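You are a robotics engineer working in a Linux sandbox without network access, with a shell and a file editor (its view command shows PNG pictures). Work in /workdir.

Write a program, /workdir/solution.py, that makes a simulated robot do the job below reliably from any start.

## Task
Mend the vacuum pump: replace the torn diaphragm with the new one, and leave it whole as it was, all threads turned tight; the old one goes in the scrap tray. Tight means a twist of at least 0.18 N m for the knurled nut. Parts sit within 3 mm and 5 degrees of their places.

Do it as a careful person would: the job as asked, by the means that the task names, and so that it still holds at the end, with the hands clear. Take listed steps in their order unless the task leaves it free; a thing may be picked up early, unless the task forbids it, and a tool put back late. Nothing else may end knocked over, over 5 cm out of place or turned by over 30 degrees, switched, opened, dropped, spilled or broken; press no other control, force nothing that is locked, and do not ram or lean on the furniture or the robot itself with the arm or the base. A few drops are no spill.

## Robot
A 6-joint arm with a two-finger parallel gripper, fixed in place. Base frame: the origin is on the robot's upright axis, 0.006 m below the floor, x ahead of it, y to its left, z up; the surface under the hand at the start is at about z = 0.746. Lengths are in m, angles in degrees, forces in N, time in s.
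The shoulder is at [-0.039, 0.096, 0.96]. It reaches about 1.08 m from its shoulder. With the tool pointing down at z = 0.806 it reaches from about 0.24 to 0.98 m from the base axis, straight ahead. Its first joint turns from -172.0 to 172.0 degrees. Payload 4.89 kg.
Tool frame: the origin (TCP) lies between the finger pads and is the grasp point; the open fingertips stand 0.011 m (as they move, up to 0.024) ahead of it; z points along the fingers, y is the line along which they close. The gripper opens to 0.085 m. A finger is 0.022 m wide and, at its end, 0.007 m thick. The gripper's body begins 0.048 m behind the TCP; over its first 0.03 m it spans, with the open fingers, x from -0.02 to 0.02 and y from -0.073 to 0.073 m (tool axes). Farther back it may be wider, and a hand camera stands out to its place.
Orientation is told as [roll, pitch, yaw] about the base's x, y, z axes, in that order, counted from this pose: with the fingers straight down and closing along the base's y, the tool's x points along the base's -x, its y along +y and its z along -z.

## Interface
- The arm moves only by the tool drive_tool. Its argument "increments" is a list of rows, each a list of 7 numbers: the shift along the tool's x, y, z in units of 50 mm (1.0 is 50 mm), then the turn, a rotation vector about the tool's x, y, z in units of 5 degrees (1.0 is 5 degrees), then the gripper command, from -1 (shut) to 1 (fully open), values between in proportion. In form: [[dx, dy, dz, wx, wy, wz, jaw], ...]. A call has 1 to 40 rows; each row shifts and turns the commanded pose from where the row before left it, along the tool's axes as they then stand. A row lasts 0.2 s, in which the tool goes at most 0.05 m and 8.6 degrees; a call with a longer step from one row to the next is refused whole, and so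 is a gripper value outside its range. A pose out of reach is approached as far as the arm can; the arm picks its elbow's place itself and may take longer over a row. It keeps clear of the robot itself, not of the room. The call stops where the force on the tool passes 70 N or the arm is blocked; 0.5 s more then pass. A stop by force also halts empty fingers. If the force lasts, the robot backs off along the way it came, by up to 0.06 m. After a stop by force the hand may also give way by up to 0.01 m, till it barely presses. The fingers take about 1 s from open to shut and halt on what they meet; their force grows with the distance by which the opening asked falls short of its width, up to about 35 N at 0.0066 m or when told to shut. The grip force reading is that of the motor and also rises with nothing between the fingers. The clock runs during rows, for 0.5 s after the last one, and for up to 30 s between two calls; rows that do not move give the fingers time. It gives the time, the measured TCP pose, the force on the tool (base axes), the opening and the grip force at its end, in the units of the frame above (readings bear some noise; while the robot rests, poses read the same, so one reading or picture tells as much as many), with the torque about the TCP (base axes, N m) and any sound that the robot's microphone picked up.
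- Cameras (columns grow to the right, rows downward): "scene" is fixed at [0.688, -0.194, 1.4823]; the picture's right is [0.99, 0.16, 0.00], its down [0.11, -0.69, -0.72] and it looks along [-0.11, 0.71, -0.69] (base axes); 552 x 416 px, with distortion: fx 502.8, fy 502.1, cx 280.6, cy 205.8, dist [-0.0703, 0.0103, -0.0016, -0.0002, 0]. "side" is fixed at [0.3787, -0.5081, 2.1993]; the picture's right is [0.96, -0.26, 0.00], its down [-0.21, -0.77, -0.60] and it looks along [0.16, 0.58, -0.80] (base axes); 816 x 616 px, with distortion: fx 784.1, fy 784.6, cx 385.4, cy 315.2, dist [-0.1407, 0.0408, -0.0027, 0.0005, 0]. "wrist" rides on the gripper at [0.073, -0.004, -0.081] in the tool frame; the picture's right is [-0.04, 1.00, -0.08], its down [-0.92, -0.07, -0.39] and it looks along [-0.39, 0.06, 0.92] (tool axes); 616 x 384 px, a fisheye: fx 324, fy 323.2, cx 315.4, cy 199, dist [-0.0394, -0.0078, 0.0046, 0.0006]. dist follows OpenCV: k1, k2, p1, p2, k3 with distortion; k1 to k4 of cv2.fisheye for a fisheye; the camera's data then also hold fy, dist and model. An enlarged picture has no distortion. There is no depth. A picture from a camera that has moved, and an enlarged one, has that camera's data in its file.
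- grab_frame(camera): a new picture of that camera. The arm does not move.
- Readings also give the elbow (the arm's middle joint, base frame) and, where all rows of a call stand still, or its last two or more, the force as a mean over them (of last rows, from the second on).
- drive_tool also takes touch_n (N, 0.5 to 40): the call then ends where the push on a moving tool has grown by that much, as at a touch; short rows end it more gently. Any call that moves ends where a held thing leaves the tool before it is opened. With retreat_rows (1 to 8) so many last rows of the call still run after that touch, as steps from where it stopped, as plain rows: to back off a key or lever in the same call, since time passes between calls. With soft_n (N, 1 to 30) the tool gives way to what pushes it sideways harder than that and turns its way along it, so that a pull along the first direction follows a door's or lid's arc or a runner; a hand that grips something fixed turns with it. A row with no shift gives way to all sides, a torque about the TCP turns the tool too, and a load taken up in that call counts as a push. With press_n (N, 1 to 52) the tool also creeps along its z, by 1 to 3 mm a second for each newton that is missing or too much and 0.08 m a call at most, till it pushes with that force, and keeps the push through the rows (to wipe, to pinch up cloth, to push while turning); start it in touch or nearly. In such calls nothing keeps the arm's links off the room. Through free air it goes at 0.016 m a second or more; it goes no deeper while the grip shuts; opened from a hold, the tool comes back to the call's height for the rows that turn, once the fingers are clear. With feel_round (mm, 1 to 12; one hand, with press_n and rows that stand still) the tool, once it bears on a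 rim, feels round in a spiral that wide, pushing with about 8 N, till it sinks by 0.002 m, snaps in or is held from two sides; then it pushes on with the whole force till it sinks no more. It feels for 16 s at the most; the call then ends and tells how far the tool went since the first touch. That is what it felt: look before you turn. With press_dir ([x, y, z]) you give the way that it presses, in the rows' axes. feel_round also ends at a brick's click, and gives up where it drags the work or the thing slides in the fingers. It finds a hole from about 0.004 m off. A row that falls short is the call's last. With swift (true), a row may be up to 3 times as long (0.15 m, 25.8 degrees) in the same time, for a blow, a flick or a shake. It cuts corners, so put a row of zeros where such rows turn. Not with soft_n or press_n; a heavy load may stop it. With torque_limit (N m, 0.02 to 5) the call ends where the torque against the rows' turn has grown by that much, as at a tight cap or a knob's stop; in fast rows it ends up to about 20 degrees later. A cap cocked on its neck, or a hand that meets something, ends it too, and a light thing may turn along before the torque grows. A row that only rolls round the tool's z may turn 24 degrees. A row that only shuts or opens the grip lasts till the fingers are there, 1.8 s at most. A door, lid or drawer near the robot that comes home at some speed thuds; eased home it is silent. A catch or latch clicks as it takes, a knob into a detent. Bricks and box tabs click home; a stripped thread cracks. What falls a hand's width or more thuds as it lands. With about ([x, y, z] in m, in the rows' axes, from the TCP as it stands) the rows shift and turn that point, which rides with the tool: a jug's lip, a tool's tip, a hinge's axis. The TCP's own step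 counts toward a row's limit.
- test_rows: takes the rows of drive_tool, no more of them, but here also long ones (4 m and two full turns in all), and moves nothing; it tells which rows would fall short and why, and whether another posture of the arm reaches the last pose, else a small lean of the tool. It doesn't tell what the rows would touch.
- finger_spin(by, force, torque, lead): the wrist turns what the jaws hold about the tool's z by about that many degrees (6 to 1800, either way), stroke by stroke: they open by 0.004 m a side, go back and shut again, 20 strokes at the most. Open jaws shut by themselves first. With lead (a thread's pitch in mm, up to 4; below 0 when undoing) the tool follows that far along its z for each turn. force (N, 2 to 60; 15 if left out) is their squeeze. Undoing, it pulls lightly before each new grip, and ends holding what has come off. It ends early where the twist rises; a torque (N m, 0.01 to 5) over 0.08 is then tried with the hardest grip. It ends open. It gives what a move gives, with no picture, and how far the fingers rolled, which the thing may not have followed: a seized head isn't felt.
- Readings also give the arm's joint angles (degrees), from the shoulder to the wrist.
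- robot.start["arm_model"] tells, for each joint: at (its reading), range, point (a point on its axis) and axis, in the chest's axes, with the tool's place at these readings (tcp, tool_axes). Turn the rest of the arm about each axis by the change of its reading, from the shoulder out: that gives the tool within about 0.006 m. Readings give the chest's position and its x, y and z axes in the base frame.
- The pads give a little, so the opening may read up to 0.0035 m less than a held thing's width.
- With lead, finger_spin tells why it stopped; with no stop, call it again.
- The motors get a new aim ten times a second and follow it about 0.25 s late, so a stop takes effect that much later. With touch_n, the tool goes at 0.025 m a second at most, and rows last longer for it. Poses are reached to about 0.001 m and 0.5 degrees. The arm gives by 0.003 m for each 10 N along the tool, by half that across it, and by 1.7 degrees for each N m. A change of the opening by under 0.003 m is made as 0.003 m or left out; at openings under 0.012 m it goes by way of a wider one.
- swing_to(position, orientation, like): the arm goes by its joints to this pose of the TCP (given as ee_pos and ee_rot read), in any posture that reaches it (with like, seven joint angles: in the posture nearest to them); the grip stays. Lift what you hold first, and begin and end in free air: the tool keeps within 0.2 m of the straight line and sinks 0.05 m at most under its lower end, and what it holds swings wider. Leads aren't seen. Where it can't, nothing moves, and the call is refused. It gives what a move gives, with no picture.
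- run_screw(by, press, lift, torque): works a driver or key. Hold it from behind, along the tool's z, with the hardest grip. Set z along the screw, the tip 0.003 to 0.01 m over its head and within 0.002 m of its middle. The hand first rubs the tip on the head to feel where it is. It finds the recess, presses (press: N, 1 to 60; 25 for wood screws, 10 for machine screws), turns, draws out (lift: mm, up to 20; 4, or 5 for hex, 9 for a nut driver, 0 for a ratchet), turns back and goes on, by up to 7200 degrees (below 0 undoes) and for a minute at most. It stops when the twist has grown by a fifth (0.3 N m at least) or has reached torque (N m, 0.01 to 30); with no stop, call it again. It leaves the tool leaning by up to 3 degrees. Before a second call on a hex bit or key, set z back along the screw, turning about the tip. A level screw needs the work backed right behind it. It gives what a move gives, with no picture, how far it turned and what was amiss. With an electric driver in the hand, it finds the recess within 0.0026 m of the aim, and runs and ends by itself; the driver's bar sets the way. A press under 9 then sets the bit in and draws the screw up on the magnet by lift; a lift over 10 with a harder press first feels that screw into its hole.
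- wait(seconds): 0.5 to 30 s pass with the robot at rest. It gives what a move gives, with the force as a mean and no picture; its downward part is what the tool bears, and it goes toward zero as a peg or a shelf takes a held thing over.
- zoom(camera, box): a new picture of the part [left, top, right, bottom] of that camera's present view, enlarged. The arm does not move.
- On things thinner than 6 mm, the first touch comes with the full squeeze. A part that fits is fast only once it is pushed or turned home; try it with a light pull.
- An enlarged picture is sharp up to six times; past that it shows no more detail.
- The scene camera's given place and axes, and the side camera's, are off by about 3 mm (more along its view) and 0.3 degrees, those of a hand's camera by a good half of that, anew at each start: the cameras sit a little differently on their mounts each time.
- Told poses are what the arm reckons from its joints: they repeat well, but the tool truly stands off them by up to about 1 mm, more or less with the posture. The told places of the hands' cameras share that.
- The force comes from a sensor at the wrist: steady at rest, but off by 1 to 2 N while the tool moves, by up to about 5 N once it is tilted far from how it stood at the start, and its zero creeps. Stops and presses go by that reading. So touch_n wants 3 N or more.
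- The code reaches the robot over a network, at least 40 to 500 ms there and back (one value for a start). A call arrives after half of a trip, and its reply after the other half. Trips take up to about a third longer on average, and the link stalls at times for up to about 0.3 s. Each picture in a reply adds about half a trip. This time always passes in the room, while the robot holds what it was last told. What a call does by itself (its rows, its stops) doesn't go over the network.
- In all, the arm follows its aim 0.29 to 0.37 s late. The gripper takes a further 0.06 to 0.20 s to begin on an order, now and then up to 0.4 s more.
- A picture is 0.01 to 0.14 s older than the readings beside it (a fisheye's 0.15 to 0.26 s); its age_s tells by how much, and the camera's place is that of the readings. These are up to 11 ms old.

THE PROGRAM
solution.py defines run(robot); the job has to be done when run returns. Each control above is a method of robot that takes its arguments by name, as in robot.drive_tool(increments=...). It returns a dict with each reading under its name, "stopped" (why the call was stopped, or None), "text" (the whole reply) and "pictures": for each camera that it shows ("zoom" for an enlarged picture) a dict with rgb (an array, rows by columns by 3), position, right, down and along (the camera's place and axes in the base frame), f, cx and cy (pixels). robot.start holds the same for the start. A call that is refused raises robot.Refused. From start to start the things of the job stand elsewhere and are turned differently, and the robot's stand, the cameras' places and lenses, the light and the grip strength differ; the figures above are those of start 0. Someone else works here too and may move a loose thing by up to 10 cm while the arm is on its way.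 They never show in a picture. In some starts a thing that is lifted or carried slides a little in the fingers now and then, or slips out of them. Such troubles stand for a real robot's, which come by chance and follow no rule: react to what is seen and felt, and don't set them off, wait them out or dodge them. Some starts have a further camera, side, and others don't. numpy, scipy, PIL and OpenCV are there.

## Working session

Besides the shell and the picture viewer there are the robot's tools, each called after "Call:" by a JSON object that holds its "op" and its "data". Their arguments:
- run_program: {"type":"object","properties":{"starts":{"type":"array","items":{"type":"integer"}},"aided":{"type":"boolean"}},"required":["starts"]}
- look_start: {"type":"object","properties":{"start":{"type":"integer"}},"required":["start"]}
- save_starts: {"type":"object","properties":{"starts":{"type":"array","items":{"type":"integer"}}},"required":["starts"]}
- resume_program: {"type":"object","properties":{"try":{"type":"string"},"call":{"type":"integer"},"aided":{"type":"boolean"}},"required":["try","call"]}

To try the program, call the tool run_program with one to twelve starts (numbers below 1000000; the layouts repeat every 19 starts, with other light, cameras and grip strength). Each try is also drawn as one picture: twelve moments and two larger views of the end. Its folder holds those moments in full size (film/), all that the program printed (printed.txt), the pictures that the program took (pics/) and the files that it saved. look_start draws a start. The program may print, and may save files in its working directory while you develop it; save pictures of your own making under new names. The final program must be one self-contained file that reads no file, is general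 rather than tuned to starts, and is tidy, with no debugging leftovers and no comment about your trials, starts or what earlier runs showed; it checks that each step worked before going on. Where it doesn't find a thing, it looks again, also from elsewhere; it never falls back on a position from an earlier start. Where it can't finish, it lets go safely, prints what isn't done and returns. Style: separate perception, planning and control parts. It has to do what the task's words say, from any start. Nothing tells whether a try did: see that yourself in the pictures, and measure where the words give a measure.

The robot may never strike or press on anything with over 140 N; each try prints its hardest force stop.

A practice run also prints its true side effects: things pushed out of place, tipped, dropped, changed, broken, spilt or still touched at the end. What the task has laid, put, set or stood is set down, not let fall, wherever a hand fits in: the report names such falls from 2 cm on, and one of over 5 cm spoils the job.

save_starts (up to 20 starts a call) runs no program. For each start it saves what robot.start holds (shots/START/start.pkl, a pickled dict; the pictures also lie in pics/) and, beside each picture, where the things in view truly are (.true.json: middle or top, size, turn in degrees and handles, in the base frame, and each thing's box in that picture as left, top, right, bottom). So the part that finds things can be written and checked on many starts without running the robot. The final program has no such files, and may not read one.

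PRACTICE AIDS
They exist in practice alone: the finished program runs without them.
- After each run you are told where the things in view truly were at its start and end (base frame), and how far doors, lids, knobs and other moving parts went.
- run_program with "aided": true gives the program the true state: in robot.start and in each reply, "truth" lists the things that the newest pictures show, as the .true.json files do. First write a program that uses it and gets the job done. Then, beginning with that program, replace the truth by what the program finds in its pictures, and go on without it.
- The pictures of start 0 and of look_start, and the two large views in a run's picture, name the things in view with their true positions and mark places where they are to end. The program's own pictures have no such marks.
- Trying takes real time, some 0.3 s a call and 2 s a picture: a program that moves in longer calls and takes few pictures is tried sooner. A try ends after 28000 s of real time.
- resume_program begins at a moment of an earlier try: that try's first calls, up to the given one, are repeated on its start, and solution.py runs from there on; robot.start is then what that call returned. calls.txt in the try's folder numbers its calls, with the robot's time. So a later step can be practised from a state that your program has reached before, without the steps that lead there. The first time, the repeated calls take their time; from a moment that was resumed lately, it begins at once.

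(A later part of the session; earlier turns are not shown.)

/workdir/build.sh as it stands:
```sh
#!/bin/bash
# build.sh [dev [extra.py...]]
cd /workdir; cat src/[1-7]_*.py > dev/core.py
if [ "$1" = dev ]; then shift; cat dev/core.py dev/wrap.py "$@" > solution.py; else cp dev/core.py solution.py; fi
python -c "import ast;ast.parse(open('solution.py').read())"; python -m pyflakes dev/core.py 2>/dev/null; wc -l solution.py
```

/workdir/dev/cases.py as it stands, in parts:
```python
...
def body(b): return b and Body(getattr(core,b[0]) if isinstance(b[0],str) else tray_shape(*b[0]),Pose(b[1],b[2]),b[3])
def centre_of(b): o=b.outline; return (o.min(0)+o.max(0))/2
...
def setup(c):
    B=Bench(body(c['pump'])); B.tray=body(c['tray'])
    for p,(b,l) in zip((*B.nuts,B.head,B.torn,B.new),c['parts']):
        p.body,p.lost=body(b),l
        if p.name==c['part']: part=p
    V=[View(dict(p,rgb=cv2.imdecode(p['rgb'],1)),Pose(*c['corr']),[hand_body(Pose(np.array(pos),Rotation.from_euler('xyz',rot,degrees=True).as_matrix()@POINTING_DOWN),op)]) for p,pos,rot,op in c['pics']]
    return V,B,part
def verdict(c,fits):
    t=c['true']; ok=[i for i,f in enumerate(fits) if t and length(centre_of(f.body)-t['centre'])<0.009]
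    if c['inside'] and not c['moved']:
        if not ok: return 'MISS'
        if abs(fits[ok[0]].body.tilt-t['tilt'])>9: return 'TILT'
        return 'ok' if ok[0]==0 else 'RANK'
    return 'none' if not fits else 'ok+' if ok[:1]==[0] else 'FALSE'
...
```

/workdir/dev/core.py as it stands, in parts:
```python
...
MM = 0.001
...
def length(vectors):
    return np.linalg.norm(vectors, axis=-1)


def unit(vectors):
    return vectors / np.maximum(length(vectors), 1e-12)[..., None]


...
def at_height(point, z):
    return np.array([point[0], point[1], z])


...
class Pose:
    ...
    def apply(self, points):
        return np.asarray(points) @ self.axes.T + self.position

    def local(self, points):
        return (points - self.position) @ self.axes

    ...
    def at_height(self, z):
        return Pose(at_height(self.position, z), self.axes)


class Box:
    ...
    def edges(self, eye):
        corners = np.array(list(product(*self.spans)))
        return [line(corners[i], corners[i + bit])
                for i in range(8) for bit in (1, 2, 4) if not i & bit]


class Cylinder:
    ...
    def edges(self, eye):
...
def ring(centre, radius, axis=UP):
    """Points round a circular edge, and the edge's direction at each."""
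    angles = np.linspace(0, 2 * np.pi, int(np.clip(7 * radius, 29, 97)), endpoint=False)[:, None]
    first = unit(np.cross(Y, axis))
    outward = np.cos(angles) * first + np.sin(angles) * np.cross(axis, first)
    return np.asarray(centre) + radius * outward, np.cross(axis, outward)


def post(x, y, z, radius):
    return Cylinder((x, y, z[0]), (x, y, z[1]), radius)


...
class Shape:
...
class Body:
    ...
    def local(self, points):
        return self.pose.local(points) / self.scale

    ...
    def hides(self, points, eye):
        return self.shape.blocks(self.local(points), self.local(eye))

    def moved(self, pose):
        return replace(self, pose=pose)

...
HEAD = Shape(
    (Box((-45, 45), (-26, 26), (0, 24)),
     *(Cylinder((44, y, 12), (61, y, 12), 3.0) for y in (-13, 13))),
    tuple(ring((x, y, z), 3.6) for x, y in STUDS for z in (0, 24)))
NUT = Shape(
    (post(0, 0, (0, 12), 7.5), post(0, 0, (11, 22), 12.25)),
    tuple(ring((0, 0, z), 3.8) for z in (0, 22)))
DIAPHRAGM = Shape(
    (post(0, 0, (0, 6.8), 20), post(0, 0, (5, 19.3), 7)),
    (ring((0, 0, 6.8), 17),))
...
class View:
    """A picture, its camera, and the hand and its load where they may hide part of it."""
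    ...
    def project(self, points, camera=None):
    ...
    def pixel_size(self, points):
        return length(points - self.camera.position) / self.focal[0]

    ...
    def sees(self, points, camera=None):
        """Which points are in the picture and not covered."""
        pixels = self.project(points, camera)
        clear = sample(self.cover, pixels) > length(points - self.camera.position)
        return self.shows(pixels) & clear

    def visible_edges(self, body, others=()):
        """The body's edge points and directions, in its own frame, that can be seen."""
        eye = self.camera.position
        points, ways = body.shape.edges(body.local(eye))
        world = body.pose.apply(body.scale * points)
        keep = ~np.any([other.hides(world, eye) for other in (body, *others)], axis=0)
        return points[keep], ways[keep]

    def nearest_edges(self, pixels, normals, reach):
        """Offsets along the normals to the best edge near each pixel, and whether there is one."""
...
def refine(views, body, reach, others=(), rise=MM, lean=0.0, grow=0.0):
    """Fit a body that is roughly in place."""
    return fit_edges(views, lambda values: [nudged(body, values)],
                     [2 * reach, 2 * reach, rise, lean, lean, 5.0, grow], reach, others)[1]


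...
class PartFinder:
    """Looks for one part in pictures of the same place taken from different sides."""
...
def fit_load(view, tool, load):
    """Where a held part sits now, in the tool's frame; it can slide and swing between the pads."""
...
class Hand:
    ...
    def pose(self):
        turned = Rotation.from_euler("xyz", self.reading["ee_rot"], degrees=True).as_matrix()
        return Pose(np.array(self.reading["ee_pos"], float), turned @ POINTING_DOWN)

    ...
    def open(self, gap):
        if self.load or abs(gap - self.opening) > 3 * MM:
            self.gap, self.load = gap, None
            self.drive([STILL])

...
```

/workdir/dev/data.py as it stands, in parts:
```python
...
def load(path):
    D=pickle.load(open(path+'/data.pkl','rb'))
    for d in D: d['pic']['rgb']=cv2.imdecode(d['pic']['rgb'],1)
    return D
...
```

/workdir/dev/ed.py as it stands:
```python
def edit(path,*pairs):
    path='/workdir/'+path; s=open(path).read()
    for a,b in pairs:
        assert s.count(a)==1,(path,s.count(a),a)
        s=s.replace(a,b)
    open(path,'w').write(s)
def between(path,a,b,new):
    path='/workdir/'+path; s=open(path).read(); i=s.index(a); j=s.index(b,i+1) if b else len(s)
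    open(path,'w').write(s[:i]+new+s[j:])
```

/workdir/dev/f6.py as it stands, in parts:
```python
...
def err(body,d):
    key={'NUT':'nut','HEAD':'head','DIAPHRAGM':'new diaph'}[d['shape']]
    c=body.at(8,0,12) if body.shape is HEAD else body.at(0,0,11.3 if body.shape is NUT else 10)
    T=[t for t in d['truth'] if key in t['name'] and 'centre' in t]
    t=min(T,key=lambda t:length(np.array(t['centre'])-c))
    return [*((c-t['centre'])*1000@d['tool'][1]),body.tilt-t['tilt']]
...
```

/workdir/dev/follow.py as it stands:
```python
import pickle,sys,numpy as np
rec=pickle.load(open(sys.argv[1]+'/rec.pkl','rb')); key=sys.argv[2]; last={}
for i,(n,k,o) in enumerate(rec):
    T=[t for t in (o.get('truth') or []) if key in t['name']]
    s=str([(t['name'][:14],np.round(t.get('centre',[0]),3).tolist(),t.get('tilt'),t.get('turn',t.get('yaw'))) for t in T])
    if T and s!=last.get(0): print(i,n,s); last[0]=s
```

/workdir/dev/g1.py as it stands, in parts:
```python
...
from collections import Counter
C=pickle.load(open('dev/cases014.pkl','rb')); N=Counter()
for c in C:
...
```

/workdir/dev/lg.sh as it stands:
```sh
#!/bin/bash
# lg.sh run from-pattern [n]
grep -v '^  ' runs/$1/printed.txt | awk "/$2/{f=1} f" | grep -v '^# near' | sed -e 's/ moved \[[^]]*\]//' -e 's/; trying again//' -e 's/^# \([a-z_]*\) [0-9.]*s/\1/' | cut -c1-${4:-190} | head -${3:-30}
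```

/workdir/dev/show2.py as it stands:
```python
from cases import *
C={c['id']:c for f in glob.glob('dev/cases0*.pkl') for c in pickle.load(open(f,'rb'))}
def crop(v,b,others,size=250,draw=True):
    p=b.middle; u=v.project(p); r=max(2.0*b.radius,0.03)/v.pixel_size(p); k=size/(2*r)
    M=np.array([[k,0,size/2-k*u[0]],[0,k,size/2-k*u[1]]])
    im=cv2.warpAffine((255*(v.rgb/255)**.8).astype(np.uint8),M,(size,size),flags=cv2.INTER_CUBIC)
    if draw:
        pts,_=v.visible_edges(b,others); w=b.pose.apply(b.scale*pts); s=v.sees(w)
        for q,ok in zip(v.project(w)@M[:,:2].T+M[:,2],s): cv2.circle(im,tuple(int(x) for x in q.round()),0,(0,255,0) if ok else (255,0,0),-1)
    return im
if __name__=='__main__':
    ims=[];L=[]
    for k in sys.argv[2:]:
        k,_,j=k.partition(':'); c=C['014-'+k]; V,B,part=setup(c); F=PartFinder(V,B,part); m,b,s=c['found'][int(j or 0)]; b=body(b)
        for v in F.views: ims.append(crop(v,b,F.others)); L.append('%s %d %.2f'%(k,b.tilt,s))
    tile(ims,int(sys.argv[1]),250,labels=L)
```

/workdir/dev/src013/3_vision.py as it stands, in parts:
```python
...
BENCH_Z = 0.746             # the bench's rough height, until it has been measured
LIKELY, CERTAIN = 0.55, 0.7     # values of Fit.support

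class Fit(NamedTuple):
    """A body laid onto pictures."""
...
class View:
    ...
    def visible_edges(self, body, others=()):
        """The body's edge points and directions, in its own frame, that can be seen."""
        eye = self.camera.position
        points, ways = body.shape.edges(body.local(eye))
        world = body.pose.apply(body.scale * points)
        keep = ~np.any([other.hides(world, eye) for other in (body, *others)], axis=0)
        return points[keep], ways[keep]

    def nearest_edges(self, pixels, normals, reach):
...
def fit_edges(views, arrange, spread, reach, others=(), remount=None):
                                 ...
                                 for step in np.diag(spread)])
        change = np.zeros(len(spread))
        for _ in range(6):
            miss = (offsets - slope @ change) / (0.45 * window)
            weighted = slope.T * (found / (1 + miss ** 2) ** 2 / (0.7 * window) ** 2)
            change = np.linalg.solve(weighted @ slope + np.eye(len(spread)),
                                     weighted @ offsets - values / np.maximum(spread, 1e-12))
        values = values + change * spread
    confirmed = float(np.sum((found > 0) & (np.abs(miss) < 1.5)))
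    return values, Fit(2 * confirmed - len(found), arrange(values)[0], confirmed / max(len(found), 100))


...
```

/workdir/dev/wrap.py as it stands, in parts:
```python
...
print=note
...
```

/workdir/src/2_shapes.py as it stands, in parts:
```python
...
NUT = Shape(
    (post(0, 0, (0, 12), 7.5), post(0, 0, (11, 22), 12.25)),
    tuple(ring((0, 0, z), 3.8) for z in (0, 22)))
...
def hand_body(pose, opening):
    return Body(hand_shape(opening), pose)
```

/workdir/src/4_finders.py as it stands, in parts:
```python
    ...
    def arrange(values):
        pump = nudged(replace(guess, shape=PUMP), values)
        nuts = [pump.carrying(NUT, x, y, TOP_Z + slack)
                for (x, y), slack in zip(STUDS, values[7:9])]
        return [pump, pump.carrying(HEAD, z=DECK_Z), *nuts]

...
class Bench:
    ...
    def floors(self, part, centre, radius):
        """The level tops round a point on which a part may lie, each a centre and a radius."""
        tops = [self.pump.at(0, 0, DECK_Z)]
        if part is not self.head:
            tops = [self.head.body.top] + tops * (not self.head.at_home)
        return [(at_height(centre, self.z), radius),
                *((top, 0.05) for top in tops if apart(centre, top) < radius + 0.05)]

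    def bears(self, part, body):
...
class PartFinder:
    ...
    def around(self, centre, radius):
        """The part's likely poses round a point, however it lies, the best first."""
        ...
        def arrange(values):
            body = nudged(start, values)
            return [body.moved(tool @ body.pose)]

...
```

View /workdir/dev/t.png

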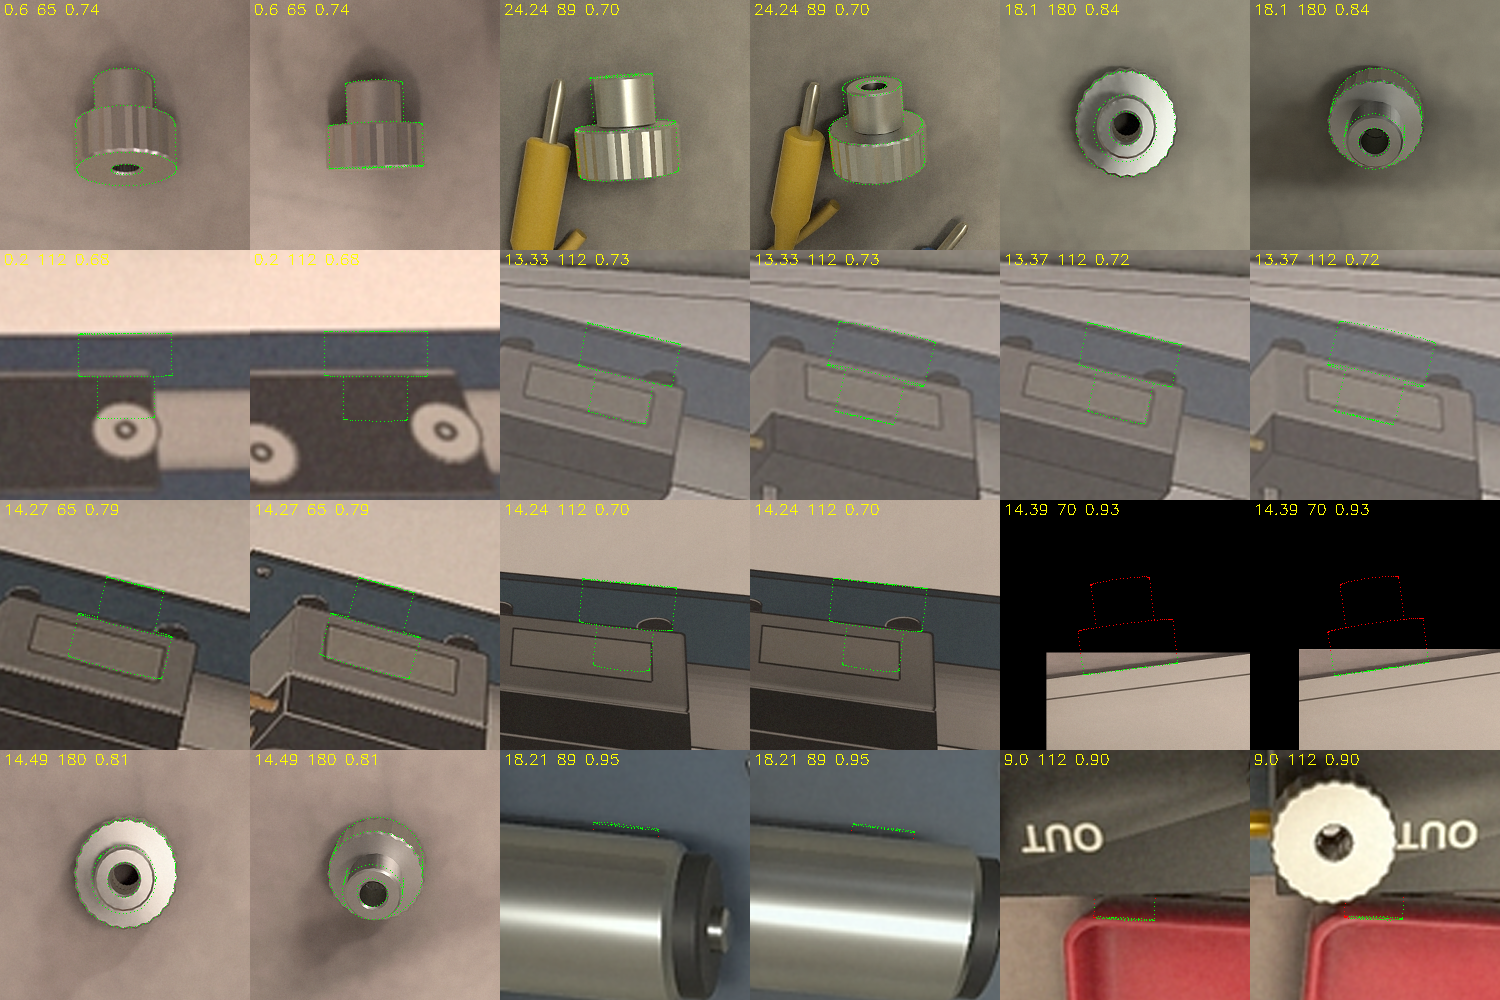

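```bash
cd /workdir && cat > dev/g2.py <<'E'
from cases import *
C=pickle.load(open('dev/cases014.pkl','rb'))
R=[]
for c in C:
    if not c['found'] or c['radius']>.05 or 'nut' not in c['part']: continue
    m,b,s=c['found'][0]; b=body(b)
    if not any(length(centre_of(b)-t['centre'])<0.009 for t in c['all']): continue
    V,B,part=setup(c); F=PartFinder(V,B,part)
    def arr(x):
        sh=Shape((post(0,0,(0,13),7.3+x[7]),post(0,0,(10.3+x[8],22+x[9]),12.1+x[10])),tuple(ring((0,0,z),3.7+x[11]) for z in (0,22+x[9])))
        return sh
    # coordinate search on merit
    x=np.zeros(12); 
    def sc(x):
        f=refine(F.views,replace(b,shape=arr(x)),1.2*MM,F.others,rise=2*MM,lean=2.0); bb=f.body; tot=0;n=0
        for v in F.views:
            p,w=v.visible_edges(bb,F.others); W=bb.pose.apply(bb.scale*p); k=v.sees(W)
            if k.sum()<8: continue
            px=v.project(W[k]); nn=unit(v.project(W[k]+1e-4*w[k]@bb.pose.axes.T)-px)@[[0,1],[-1,0]]; ps=v.pixel_size(W).mean()
            o,fd=v.nearest_edges(px,nn,1*MM/ps); tot+=(fd*np.exp(-(o*ps/.0003)**2)).sum(); n+=len(o)
        return tot/n
    best=sc(x)
    for step in (.5,.25,.12):
        for i in range(7,12):
            for d in (-step,step):
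                y=x.copy(); y[i]+=d; t=sc(y)
                if t>best: best,x=t,y; break
    r=np.array([7.3,10.3,22,12.1,3.7])+x[7:]; R.append([b.tilt,*r]); print(c['id'],round(b.tilt),r.round(2),round(best,2),flush=True)
R=np.array(R)
for lo,hi in((0,20),(50,100),(160,181)): print(lo,np.median(R[(R[:,0]>=lo)&(R[:,0]<hi)],0).round(2))
E
time python dev/g2.py
```

```text
014-0.6 66 [ 7.05 11.17 21.5  12.85  3.2 ] 0.67
014-11.2 66 [ 6.43 10.93 22.   12.1   3.83] 0.61
014-13.2 66 [ 6.8  10.8  22.   11.97  3.83] 0.63
014-13.4 0 [ 7.3   9.55 22.75 12.1   3.83] 0.72
014-14.1 0 [ 7.3   9.8  22.5  12.1   3.45] 0.67
014-15.1 66 [ 6.68 10.8  22.   12.1   3.83] 0.62
014-18.1 180 [ 6.8   9.8  21.87 12.1   3.58] 0.74
014-18.3 66 [ 6.93 10.8  21.88 12.22  3.95] 0.66
014-18.15 66 [ 6.8  10.92 21.88 12.35  3.95] 0.65
014-2.1 0 [ 7.3   9.68 22.25 12.1   3.83] 0.77
014-2.3 180 [ 6.55  9.67 22.   12.1   3.83] 0.71
014-2.15 180 [ 6.43 10.55 22.87 12.1   3.83] 0.79
014-2.16 91 [ 6.43 11.05 22.   12.23  3.82] 0.59
014-2.20 180 [ 6.55 10.17 22.13 12.1   3.83] 0.74
014-20.1 0 [ 7.3  10.55 22.25 12.1   3.82] 0.62
014-20.3 6 [ 7.3  10.18 22.38 12.1   3.83] 0.79
014-24.1 180 [ 6.8  10.43 22.63 12.1   3.58] 0.65
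014-24.3 66 [ 7.05 10.8  21.75 12.35  3.7 ] 0.61
014-24.24 90 [ 6.93 11.05 22.12 12.22  4.32] 0.6
014-24.25 180 [ 7.05  9.55 21.5  12.1   3.82] 0.69
014-24.27 180 [ 6.8  10.05 22.   12.1   3.7 ] 0.65
014-24.28 90 [ 6.8  11.05 21.87 12.1   3.95] 0.62
014-4.1 66 [ 6.8  10.8  21.88 12.1   3.7 ] 0.61
014-4.3 66 [ 6.8  10.68 21.88 12.1   3.95] 0.7
014-6.1 0 [ 7.3  10.05 22.5  12.1   3.83] 0.77
014-6.3 0 [ 7.3   9.43 21.75 12.1   3.83] 0.73
014-6.13 170 [ 6.8   9.68 22.62 12.35  3.57] 0.67
0 [ 0.    7.3   9.8  22.38 12.1   3.83]
50 [66.    6.8  10.86 21.88 12.16  3.83]
160 [180.     6.8    9.93  22.06  12.1    3.76]
real	0m42.602s
user	0m42.190s
sys	0m0.160s
```

```bash
cd /workdir && cat dev/f6.py; python dev/f6.py 2>&1 | tail -12
```

```text
import sys,pickle
sys.path.insert(0,'dev')
from core import *
import core
D=pickle.load(open('dev/loads_a.pkl','rb'))+pickle.load(open('dev/loads_b.pkl','rb'))
def err(body,d):
    key={'NUT':'nut','HEAD':'head','DIAPHRAGM':'new diaph'}[d['shape']]
    c=body.at(8,0,12) if body.shape is HEAD else body.at(0,0,11.3 if body.shape is NUT else 10)
    T=[t for t in d['truth'] if key in t['name'] and 'centre' in t]
    t=min(T,key=lambda t:length(np.array(t['centre'])-c))
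    return [*((c-t['centre'])*1000@d['tool'][1]),body.tilt-t['tilt']]
for shape in ('NUT','DIAPHRAGM','HEAD'):
  for name,spread in (('prior',None),('now',[3*MM,MM,1.5*MM,.3,3,.5,0]),('grow',[3*MM,MM,1.5*MM,.3,3,.5,.03]),('grow2',[2*MM,MM,1*MM,.3,1.5,.5,.03]),('noswing',[2*MM,MM,1*MM,.3,.3,.5,.03])):
    E=[]
    for d in D:
        if d['shape']!=shape: continue
        tool=Pose(*d['tool']); v=View(dict(d['pic'],rgb=cv2.imdecode(d['pic']['rgb'],1)),None,[hand_body(tool,d['opening'])]); v.camera=Pose(*d['cam'])
        load=Body(getattr(core,shape),Pose(*d['load'][:2]),d['load'][2])
        def arrange(values):
            b=nudged(load,values); return [b.moved(tool@b.pose)]
        if spread: vals,fit=fit_edges([v],arrange,spread,3*MM)
        else: vals,fit=np.zeros(7),Fit(0,arrange(np.zeros(7))[0],0)
        E.append(err(fit.body,d)+[fit.support,vals[6]*100])
    E=np.array(E); print(shape,name.ljust(8),len(E),'mean',E.mean(0).round(2),'sd',E.std(0).round(2))
NUT grow2    30 mean [-0.63  0.14  1.35  0.44  0.84  0.82] sd [0.58 0.5  0.66 0.58 0.02 0.49]
NUT noswing  30 mean [-0.74  0.14  1.37 -0.06  0.86  0.58] sd [0.52 0.5  0.65 0.44 0.03 0.5 ]
DIAPHRAGM prior    8 mean [-0.02 -0.23 -0.05 -0.29  0.    0.  ] sd [0.44 0.73 1.7  0.78 0.   0.  ]
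DIAPHRAGM now      8 mean [-0.34 -0.05  0.44  0.29  0.85  0.  ] sd [0.29 0.53 1.84 0.86 0.15 0.  ]
DIAPHRAGM grow     8 mean [-0.09 -0.05  0.01  0.23  0.86 -0.28] sd [0.38 0.53 1.88 1.11 0.13 0.78]
DIAPHRAGM grow2    8 mean [-0.07 -0.05 -0.03  0.15  0.85 -0.25] sd [0.42 0.53 1.83 1.06 0.13 0.83]
DIAPHRAGM noswing  8 mean [-0.09 -0.07 -0.08 -0.25  0.86  0.07] sd [0.41 0.53 1.81 0.79 0.13 0.72]
HEAD prior    8 mean [-0.06 -0.4   1.04  0.2   0.    0.  ] sd [0.47 0.57 0.4  0.11 0.   0.  ]
HEAD now      8 mean [ 0.04 -0.22  0.99  0.35  0.85  0.  ] sd [0.52 0.43 0.43 0.17 0.02 0.  ]
HEAD grow     8 mean [ 0.   -0.22  1.04  0.35  0.85  0.05] sd [0.6  0.44 0.37 0.17 0.02 0.22]
HEAD grow2    8 mean [-0.   -0.22  1.04  0.35  0.85  0.05] sd [0.61 0.44 0.38 0.17 0.02 0.24]
HEAD noswing  8 mean [-0.   -0.22  1.04  0.34  0.85  0.06] sd [0.61 0.44 0.38 0.16 0.02 0.24]
```

```bash
cd /workdir && for f in f1 f2 f3 f4 f5 f7; do echo "== $f"; head -c 700 dev/$f.py; done; ls runs/013_start1
```

```text
== f1
import sys,time,json; sys.path.insert(0,'dev')
from data import *; from core import *
BENCH_Z=0.746
def shifted_solid(s,o):
    o=np.array(o,float)
    return Box(*(s.spans+o[:,None])) if isinstance(s,Box) else Cylinder(s.foot+o,s.top+o,s.radius)
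WHOLE=Shape((*PUMP.solids[:3],*(shifted_solid(s,(0,0,57)) for s in HEAD.solids[:1]),*(shifted_solid(NUT.solids[1],(x,y,81)) for x,y in STUDS)))
def spot_pump(view):
    eye,along=view.camera.position,view.camera.axes[:,2]
    middle=eye+along*(BENCH_Z-eye[2])/along[2]
    plan=Plan(view,middle,0.7,0.0025)
    M=[plan.match(Body(WHOLE,Pose(middle+[x,y,0],turn(UP,yaw))),0.15) for x,y in product((-.3,0,.3),repeat=2) for yaw in range(0,360,8)]
    M=dis== f2
import sys,time,json; sys.path.insert(0,'dev')
from data import *; from core import *; from dims import mkview; from lay import truth
ims=[];L=[]
for path in runs('00[89]_*'):
    D=load(path); i=int(re.findall(r'\d+',path)[-1]); T=truth(i); h=T['pump head']; s=h['size'][0]/106; R=turn(UP,h['yaw'])
    P=Body(PUMP,Pose(np.array(h['centre'])-R@np.array([8,0,69])*s,R),s)
    V=mkview(tag(D,'survey')[0]); pl=Plan(V,P.position,0.45,0.003)
    shade=np.log(cv2.GaussianBlur(pl.rgb,(0,0),0.8)+12)
    slope=np.hypot(*(length(cv2.Sobel(shade,cv2.CV_32F,*o,scale=1/8)) for o in((1,0),(0,1))))
    near=pl.seen&(length(pl.points-P.position)<0.25)
    smooth=pl.seen&(slope<0.045)
    smooth=ndimage.binary== f3
import sys,time,json; sys.path.insert(0,'dev')
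from data import *; from core import *; from dims import mkview; from lay import truth
def tp(i):
    T=truth(i); h=T['pump head']; s=h['size'][0]/106; R=turn(UP,h['yaw'])
    return T,Body(PUMP,Pose(np.array(h['centre'])-R@np.array([8,0,69])*s,R),s)
if __name__=='__main__':
  for i in range(int(sys.argv[1]),int(sys.argv[2])):
    T,P=tp(i); s=pickle.load(open(f'shots/{i}/start.pkl','rb')); V=View(s['pictures']['scene'])
    t=time.time(); C=pump_candidates(V,0.746); t=time.time()-t
    rank=[k for k,b in enumerate(C) if apart(b.position,P.position)<0.03 and abs(wrap(b.yaw-P.yaw))<7]
    e=lambda L,c:[round(apart(b.position,np.array(c))*1000) fo== f4
from f3 import *
T,P=tp(33); s=pickle.load(open(f'shots/33/start.pkl','rb')); V=View(s['pictures']['scene'])
C=pump_candidates(V,0.746); print([(round(apart(b.position,P.position)*1000),round(wrap(b.yaw-P.yaw))) for b in C])
for i in range(60):
    T,Q=tp(i); W=View(pickle.load(open(f'shots/{i}/start.pkl','rb'))['pictures']['scene']); e,a=W.camera.position,W.camera.axes[:,2]; print(round(np.abs(e+a*(0.746-e[2])/a[2]-Q.position).max(),2),end=' ')
tile([overlay(V,C[:2])],1,700)
print()
rng=np.random.default_rng(0)
for path in runs('00[89]_*'):
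    D=load(path); i=int(re.findall(r'\d+',path)[-1]); T,P=tp(i)
    V=[mkview(tag(D,t)[0]) for t in ('survey_zoom','pump0','pump1','pump2')]
    ref,_=g== f5
from f3 import *
import time
for path in runs('00[89]_*')[::3]:
    D=load(path); i=int(re.findall(r'\d+',path)[-1]); T,P=tp(i)
    V=[mkview(tag(D,t)[0]) for t in ('survey_zoom','pump0','pump1','pump2')]
    p,corr=gauge_pump(V,confirm_pump(V[0],replace(P,shape=WHOLE_PUMP))); B=Bench(p); B.tray=trays_in(mkview(tag(D,'survey')[0]),p.position,.6)[0]
    B.new.body=B.new.home.lying(np.eye(3),at_height(np.array(T['new diaphragm']['centre'])+.007,B.z))
    t=time.time(); f=PartFinder([mkview(tag(D,t)[0],corr) for t in ('dia_far','dia_near')],B,B.new); r=f.near(B.new.body); t1=time.time(); a=f.around(B.new.body.middle,.03)
    print(i,round(p.scale/P.scale,3),r.merit,r.support,np.round((r.body.mi== f7
exec(open('dev/f6.py').read().split('for shape in')[0])
V=[]
for d in D:
    if d['shape']!='NUT': continue
    tool=Pose(*d['tool']); v=View(dict(d['pic'],rgb=cv2.imdecode(d['pic']['rgb'],1)),None,[hand_body(tool,d['opening'])]); v.camera=Pose(*d['cam']); V.append((d,tool,v))
res=[]
for top,bot,r,bore in product((22,23),(10,11,12),(12,12.25,12.5),(3.8,)):
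    NUT=Shape((post(0, 0, (0, bot+1), 7.5), post(0, 0, (bot, top), r)),tuple(ring((0, 0, z), bore) for z in (0, top)))
    E=[]
    for d,tool,v in V[::2]:
        load=Body(NUT,Pose(*d['load'][:2]),d['load'][2])
        def arrange(values):
            b=nudged(load,values); return [b.moved(tool@b.pose)]
        vals,fit=fit_edges([v],arrcalls.txt
film
film.png
pics
printed.txt
rec.pkl
solution.py
```

```bash
cd /workdir && cp -r src dev/src014 && cat > dev/f8.py <<'E'
exec(open('dev/f6.py').read().split('for shape in')[0])
for shape in ('NUT','DIAPHRAGM','HEAD'):
    E=[]
    for d in D:
        if d['shape']!=shape: continue
        tool=Pose(*d['tool']); v=View(dict(d['pic'],rgb=cv2.imdecode(d['pic']['rgb'],1)),None,[hand_body(tool,d['opening'])]); v.camera=Pose(*d['cam'])
        load=Body(getattr(core,shape),Pose(*d['load'][:2]),d['load'][2])
        S=[]; fe=core.fit_edges
        def spy(*a,**k): r=fe(*a,**k); S.append(r[1].support); return r
        core.fit_edges=spy; b=fit_load(v,tool,load); core.fit_edges=fe
        if b is None: print('NONE',shape,S[0],max(S)); continue
        E.append(err(b.moved(tool@b.pose),d)+[(b.position-load.position)[0]*1000,S[0]])
    E=np.array(E); print(shape,len(E),'mean',E.mean(0).round(2),'sd',E.std(0).round(2),'minsup',np.sort(E[:,-1])[:3].round(2))
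E
python dev/f8.py
python - <<'E'
import sys; sys.path.insert(0,'dev')
from ed import *
edit('src/2_shapes.py',("(post(0, 0, (0, 12), 7.5), post(0, 0, (11, 22), 12.25)),","(post(0, 0, (0, 12), 6.8), post(0, 0, (10.5, 22), 12.15)),"))
E
./build.sh dev; python dev/f8.py
```

```text
NUT 30 mean [-0.38  0.14  0.91  0.34  0.03  0.85] sd [0.63 0.49 0.66 0.59 0.71 0.04] minsup [0.8  0.8  0.81]
DIAPHRAGM 8 mean [-0.31 -0.06  1.21  0.14 -0.41  0.85] sd [0.29 0.53 0.46 1.03 0.5  0.15] minsup [0.46 0.82 0.85]
HEAD 8 mean [ 0.04 -0.22  0.99  0.35  0.1   0.85] sd [0.52 0.43 0.43 0.17 0.22 0.02] minsup [0.82 0.83 0.85]
1782 solution.py
NUT 30 mean [-0.21  0.16  0.67  0.1   0.2   0.95] sd [0.34 0.49 0.44 0.42 0.4  0.02] minsup [0.9  0.92 0.92]
DIAPHRAGM 8 mean [-0.31 -0.06  1.21  0.14 -0.41  0.85] sd [0.29 0.53 0.46 1.03 0.5  0.15] minsup [0.46 0.82 0.85]
HEAD 8 mean [ 0.04 -0.22  0.99  0.35  0.1   0.85] sd [0.52 0.43 0.43 0.17 0.22 0.02] minsup [0.82 0.83 0.85]
```

```bash
cd /workdir && python - <<'E'
import sys,pickle; sys.path.insert(0,'dev')
from cases import *
C=pickle.load(open('dev/cases014.pkl','rb'))
for c in C:
    if c['radius']<.05 and 'nut' not in c['part'] and c['found']:
        m,b,s=c['found'][0]; print(c['id'][4:],c['part'][:4],round(body(b).tilt),round(s,2),end=' | ')
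E
python dev/show2.py 6 20.5 20.9 24.10 20.7
```

```text
0.8 pump 0 0.72 | 13.6 pump 90 0.94 | 13.8 torn 0 0.86 | 13.10 new  30 0.93 | 13.12 pump 180 0.75 | 13.14 pump 0 0.78 | 13.16 pump 0 0.8 | 14.8 pump 0 0.81 | 14.10 torn 137 0.69 | 14.11 torn 138 0.77 | 14.12 torn 180 0.79 | 14.13 torn 138 0.94 | 14.15 new  0 0.98 | 14.17 new  0 0.97 | 14.20 pump 0 0.85 | 18.7 pump 0 0.84 | 18.9 torn 0 0.91 | 18.11 new  0 0.99 | 18.13 pump 0 0.85 | 2.7 pump 1 0.75 | 2.9 torn 0 0.87 | 2.11 new  0 0.94 | 2.13 pump 0 0.74 | 20.5 pump 180 0.81 | 20.7 torn 138 0.56 | 20.8 torn 177 0.59 | 20.9 torn 136 0.67 | 24.5 pump 0 0.88 | 24.6 torn 0 0.85 | 24.9 torn 0 0.71 | 24.10 torn 162 0.58 | 24.13 new  0 0.79 | 24.15 pump 0 0.7 | 24.29 torn 3 0.85 | 4.5 pump 1 0.85 | 4.7 torn 9 0.9 | 4.9 new  0 0.99 | 6.5 pump 180 0.81 | 6.7 torn 0 0.95 | 6.9 new  0 0.98 | 6.11 pump 2 0.82 | 
```

```bash
cd /workdir && python dev/show2.py 6 0.8 13.12 24.15 13.6 14.10 14.12 24.13 24.9 20.9 20.7 24.10 13.10
```

```text
(no output)
```

View /workdir/dev/t.png

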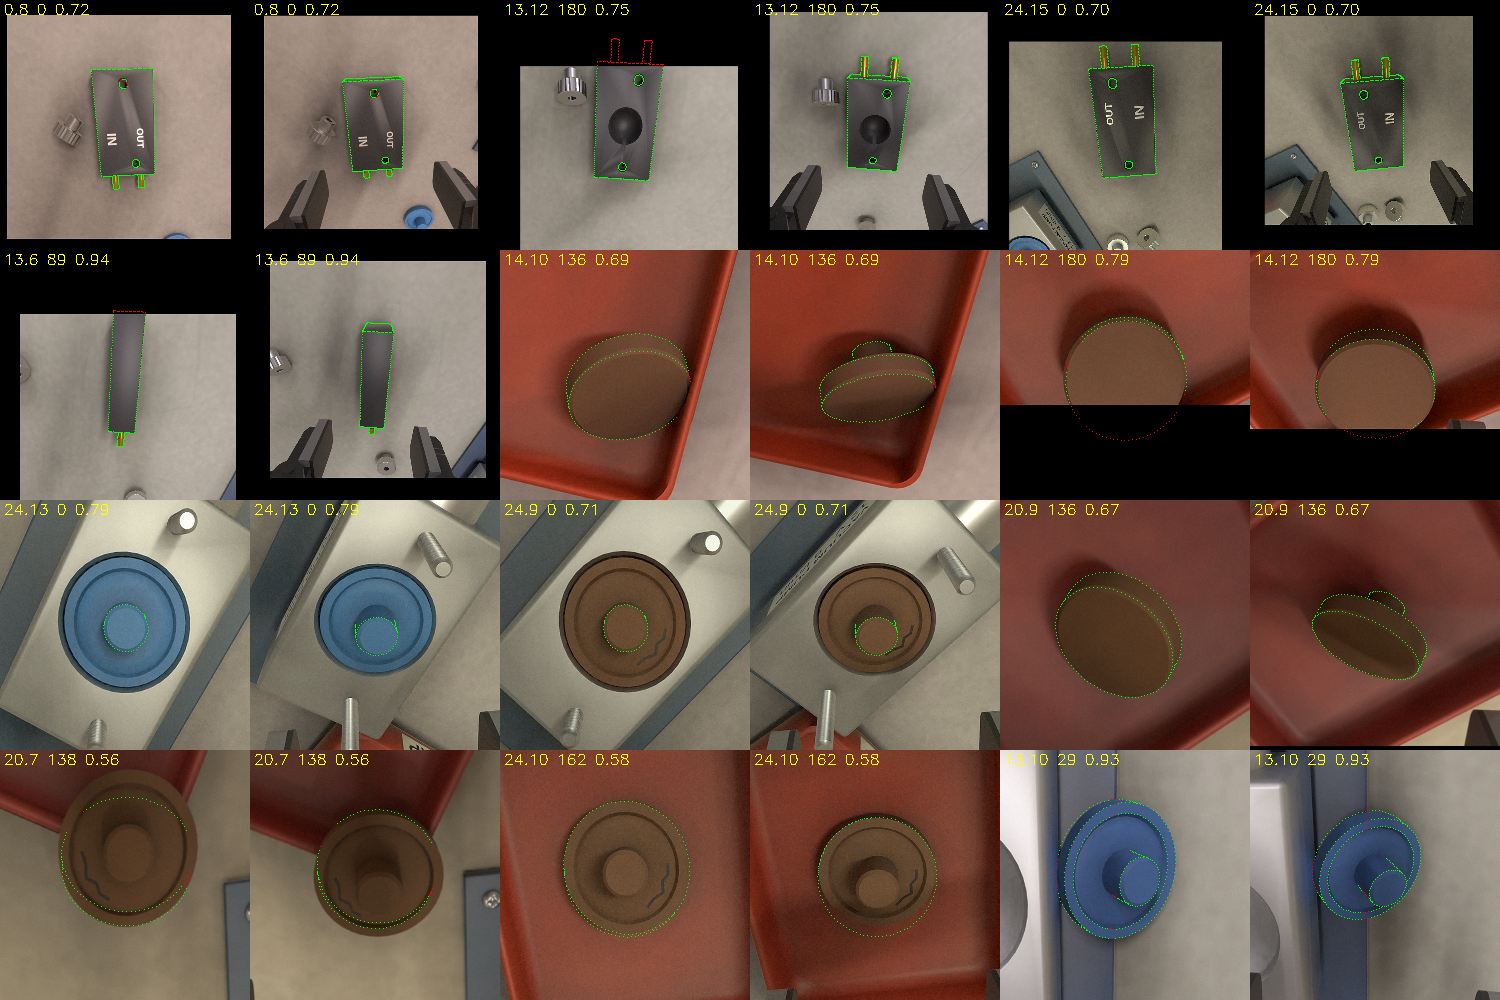

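```bash
cd /workdir && python - <<'E'
import sys; sys.path.insert(0,'dev')
from ed import *
edit('src/3_vision.py',
('''        """The body's edge points and directions, in its own frame, that can be seen."""
        eye = self.camera.position
        points, ways = body.shape.edges(body.local(eye))
        world = body.pose.apply(body.scale * points)
        keep = ~np.any([other.hides(world, eye) for other in (body, *others)], axis=0)
        return points[keep], ways[keep]
''','''        """The edge points in sight, thinned where they crowd, and their directions, in body axes."""
        eye = self.camera.position
        points, ways = body.shape.edges(body.local(eye))
        world = body.pose.apply(body.scale * points)
        proud = world + 1.5 * MM * unit(eye - world)
        hidden = [body.hides(world, eye), *(other.hides(proud, eye) for other in others)]
        keep = np.flatnonzero(~np.any(hidden, axis=0))
        cells = np.round(self.project(world[keep]) * self.pixel_size(body.position) / (0.8 * MM))
        keep = keep[np.unique(cells @ [1, 1j], return_index=True)[1]]
        return points[keep], ways[keep]
'''),
('''    confirmed = float(np.sum((found > 0) & (np.abs(miss) < 1.5)))
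    return values, Fit(2 * confirmed - len(found), arrange(values)[0], confirmed / max(len(found), 100))
''','''    confirmed = (found > 0) & (np.abs(miss) < 1.5)
    support = weakest_share(confirmed, np.vstack([normals for *_, normals in probes]))
    return values, Fit(2.0 * confirmed.sum() - len(found), arrange(values)[0], support)


def weakest_share(confirmed, normals):
    """The confirmed share of the edge points, among those that run the way that fares worst."""
    angles = np.radians(np.arange(0, 180, 15))
    weights = (normals @ [np.cos(angles), np.sin(angles)]) ** 2
    return float(np.min(confirmed @ weights / np.maximum(weights.sum(axis=0), 35)))
'''))
edit('src/4_finders.py',
('''            tops = [self.head.body.top] + tops * (not self.head.at_home)
        return [(at_height(centre, self.z), radius),
''','''            tops = [self.head.body.top] + tops * (not self.head.at_home)
        tops.append(self.tray.top)
        return [(at_height(centre, self.z), radius),
'''))
E
./build.sh dev; python dev/f8.py
cat > dev/g3.py <<'E'
from cases import *
from collections import Counter
from multiprocessing import Pool
cv2.setNumThreads(1)
C=[c for f in sorted(glob.glob('dev/cases0*.pkl')) for c in pickle.load(open(f,'rb'))]
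C=[c for i,c in enumerate(C) if c['inside'] or (c['found'] and i%2==0)]
if len(sys.argv)>1: C=[c for c in C if eval(sys.argv[1])]
def one(c):
    V,B,part=setup(c); t=time.process_time(); fits=PartFinder(V,B,part).around(c['centre'],c['radius'])
    return [(f.merit,({id(NUT):'NUT',id(HEAD):'HEAD',id(DIAPHRAGM):'DIAPHRAGM'}[id(f.body.shape)],f.body.position,f.body.pose.axes,f.body.scale),f.support) for f in fits],time.process_time()-t
with Pool(2) as p: R=p.map(one,C,1)
N=Counter(); S={}
for c,(found,t) in zip(C,R):
    c['found']=found; fits=[Fit(m,body(b),s) for m,b,s in found]; v=verdict(c,fits); k=c['part'].split()[-1]; N[k,c['radius'],v]+=1
    for f in fits[:2]:
        true=any(length(centre_of(f.body)-t['centre'])<0.009 for t in c['all']); S.setdefault((k,c['radius'],true),[]).append(int(100*f.support))
    if v not in('ok','ok+','none'): print(c['id'],k,c['radius'],v,c['true'] and c['true']['tilt'],[(int(f.merit),round(f.support,2),round(f.body.tilt)) for f in fits[:2]])
print(' '.join('%s/%s/%s=%d'%(k[0][:4],k[1],k[2],N[k]) for k in sorted(N)),'mean t %.1f'%np.mean([t for _,t in R]))
for k in sorted(S): print(k,*sorted(S[k]))
pickle.dump({c['id']:c['found'] for c in C},open('dev/found.pkl','wb'))
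E
sed -i "s/^def crop/import os\nif os.path.exists('dev\/found.pkl'):\n    for k,f in pickle.load(open('dev\/found.pkl','rb')).items(): C[k]['found']=f\ndef crop/" dev/show2.py
sed -i 's/^LIKELY, CERTAIN = 0.55, 0.7 /LIKELY, CERTAIN = 0.45, 0.7 /' src/3_vision.py; ./build.sh dev; time OMP_NUM_THREADS=1 OPENBLAS_NUM_THREADS=1 python dev/g3.py
```

```text
1795 solution.py
NUT 30 mean [-0.22  0.16  0.67  0.1   0.19  0.93] sd [0.35 0.49 0.44 0.43 0.41 0.02] minsup [0.87 0.87 0.89]
DIAPHRAGM 8 mean [-0.41 -0.07  1.35  0.24 -0.53  0.81] sd [0.29 0.53 0.46 1.09 0.51 0.16] minsup [0.41 0.77 0.77]
HEAD 8 mean [ 0.06 -0.22  0.97  0.35  0.11  0.81] sd [0.52 0.43 0.43 0.16 0.21 0.03] minsup [0.78 0.79 0.8 ]
1795 solution.py
Still running in the background as job /tmp/bash_jobs.1000/4581737aa0b3 (pid 4844).
```

```bash
cat /tmp/bash_jobs.1000/4581737aa0b3/stdout /tmp/bash_jobs.1000/4581737aa0b3/stderr; ps aux --sort=-%cpu | head -5; nproc
```

```text
1795 solution.py
NUT 30 mean [-0.22  0.16  0.67  0.1   0.19  0.93] sd [0.35 0.49 0.44 0.43 0.41 0.02] minsup [0.87 0.87 0.89]
DIAPHRAGM 8 mean [-0.41 -0.07  1.35  0.24 -0.53  0.81] sd [0.29 0.53 0.46 1.09 0.51 0.16] minsup [0.41 0.77 0.77]
HEAD 8 mean [ 0.06 -0.22  0.97  0.35  0.11  0.81] sd [0.52 0.43 0.43 0.16 0.21 0.03] minsup [0.78 0.79 0.8 ]
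1795 solution.py
USER       PID %CPU %MEM    VSZ   RSS TTY      STAT START   TIME COMMAND
root      1330  0.5  0.0      0     0 ?        I    09:36   1:15 [kdamond.0]
2
```

```bash
cd /workdir && dev/lg.sh 014_start20 'putting the torn' 44 170
```

```text
===== putting the torn diaphragm in the scrap tray call 144 t 709.0
inspect torn diaphragm [0.6158, -0.0624, 0.7835] home [0.4, 0.0, -1.7] tilt 0.0 
# pick torn diaphragm  lean 0 yaw -31.0 room 1.0
!! torn diaphragm: it slipped out of the fingers
around (112.0, 0.73, [0.689, -0.141, 0.754], 160.0) TRUE []
around (30.0, 0.56, [0.689, -0.138, 0.751], 138.0) TRUE []
inspect torn diaphragm [0.6878, -0.1437, 0.7573] home [83.1, 70.5, -27.9] tilt 138.0 
# pick torn diaphragm  lean 0 yaw 80.0 room 0.6
!! torn diaphragm: the fingers met something on their way down
around (42.0, 0.59, [0.688, -0.144, 0.755], 177.0) TRUE []
inspect torn diaphragm [0.6882, -0.1447, 0.7643] home [84.1, 70.9, -20.9] tilt 177.1 
# pick torn diaphragm  lean 0 yaw -12.0 room 12.2
lower short -8.3
around (119.0, 0.67, [0.704, -0.202, 0.754], 136.0) TRUE []
inspect torn diaphragm [0.7106, -0.2024, 0.76] home [142.1, 92.2, -25.2] tilt 136.2 
===== seating the new diaphragm call 218 t 941.2
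inspect new diaphragm [0.5829, -0.171, 0.7384] home [108.4, -34.9, -46.8] tilt 0.0 
# pick new diaphragm  lean 0 yaw -1.0 room 15.7
!! new diaphragm: it slipped out of the fingers
around TRUE []
around TRUE []
around TRUE []
around TRUE []
around TRUE []
around TRUE []
around TRUE []
around TRUE []
around TRUE []
!! Stopped: the new diaphragm is nowhere to be seen. Not done: seating the new diaphragm; putting the pump head back; screwing the first nut on; screwing the second nut o
t 1254.2 calls 280 motor-side nut fell | hose-side nut fell | pump head fell | torn diaphragm fell | torn diaphragm: the fingers met something on their way down | new dia
```

```bash
cd /workdir && python dev/follow.py 014_start20 "new diaph" | tail -4; grep -n -A3 'pick new' runs/014_start20/printed.txt | head -2; awk '/pick new/{f=1} f' runs/014_start20/printed.txt | sed -n '8,14p' | cut -c1-170; ls runs/014_start20/film | head -20
```

```text
286:# pick new diaphragm  lean 0 yaw -1.0 room 15.7
287-  225 drive_ 1 t 955.8 0.5945 -0.1714 0.8268 R 0.0 0.2 -0.2 F 0.8 0.6 0.3 Tz 0.01 op 0.0269 0.1 j6 -31.3 
  231 drive_ 8 touch_=6.0 t 966.0 0.5836 -0.1711 0.7713 R 0.0 0.2 -0.2 F 1.0 -0.1 0.9 Tz 0.0 op 0.0269 0.2 j6 -31.9 
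  232 drive_ 3 t 967.4 0.5831 -0.1704 0.7712 R -0.3 -0.2 -0.2 F 0.1 0.1 0.8 Tz 0.0 op 0.0269 0.0 j6 -31.9 
  233 drive_ 3 t 968.7 0.5822 -0.1714 0.7714 R 0.3 -0.2 0.2 F 0.4 -0.9 0.0 Tz 0.0 op 0.0269 0.0 j6 -32.6 
  234 drive_ 3 t 970.0 0.5839 -0.1709 0.7703 R -0.1 0.1 -0.3 F 0.2 -0.7 1.7 Tz 0.0 op 0.0269 0.0 j6 -31.8 
  235 drive_ 3 t 971.3 0.5823 -0.1711 0.7713 R -0.1 0.1 0.2 F 0.6 0.3 0.8 Tz -0.01 op 0.0269 0.1 j6 -32.4 
  236 drive_ 1 t 972.8 0.5823 -0.1711 0.7713 R -0.1 0.1 0.2 F 0.8 0.0 0.8 Tz 0.0 op 0.0133 41.9 j6 -32.4 
  237 drive_ 13 t 976.1 0.582 -0.1707 0.8099 R -0.1 0.1 0.2 F -0.2 -0.5 0.4 Tz -0.02 op 0.0133 41.7 j6 -32.4 
00_0s.png
01_21s.png
02_43s.png
03_61s.png
04_199s.png
05_258s.png
06_421s.png
07_522s.png
08_701s.png
09_849s.png
10_1080s.png
11_1254s.pngTraceback (most recent call last):
  File "/workdir/dev/follow.py", line 2, in <module>
    rec=pickle.load(open(sys.argv[1]+'/rec.pkl','rb')); key=sys.argv[2]; last={}
                    ~~~~^^^^^^^^^^^^^^^^^^^^^^^^^^^^^
FileNotFoundError: [Errno 2] No such file or directory: '014_start20/rec.pkl'
```

View /workdir/runs/014_start20/film.png

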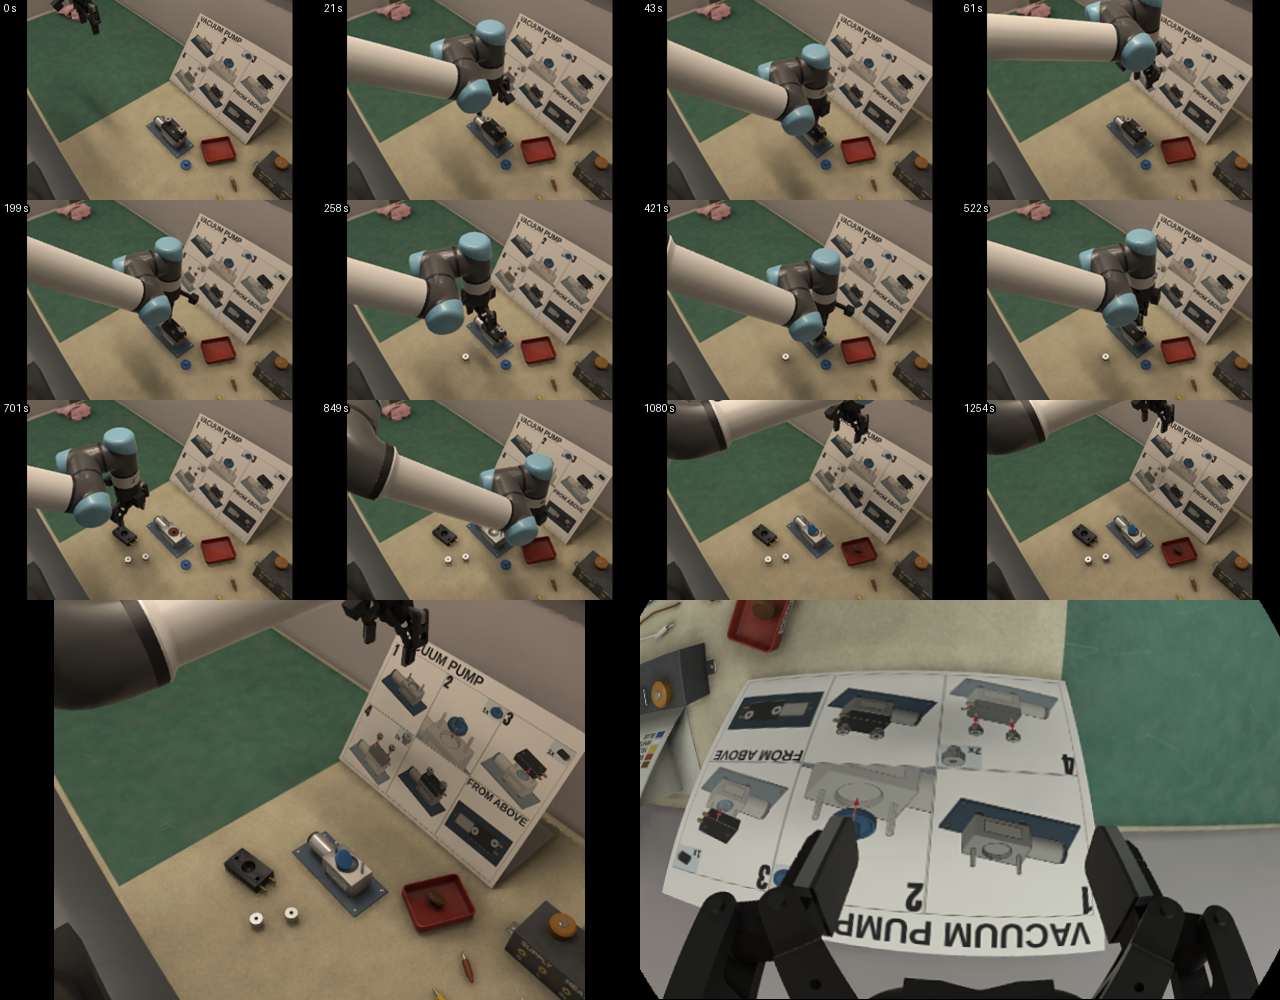

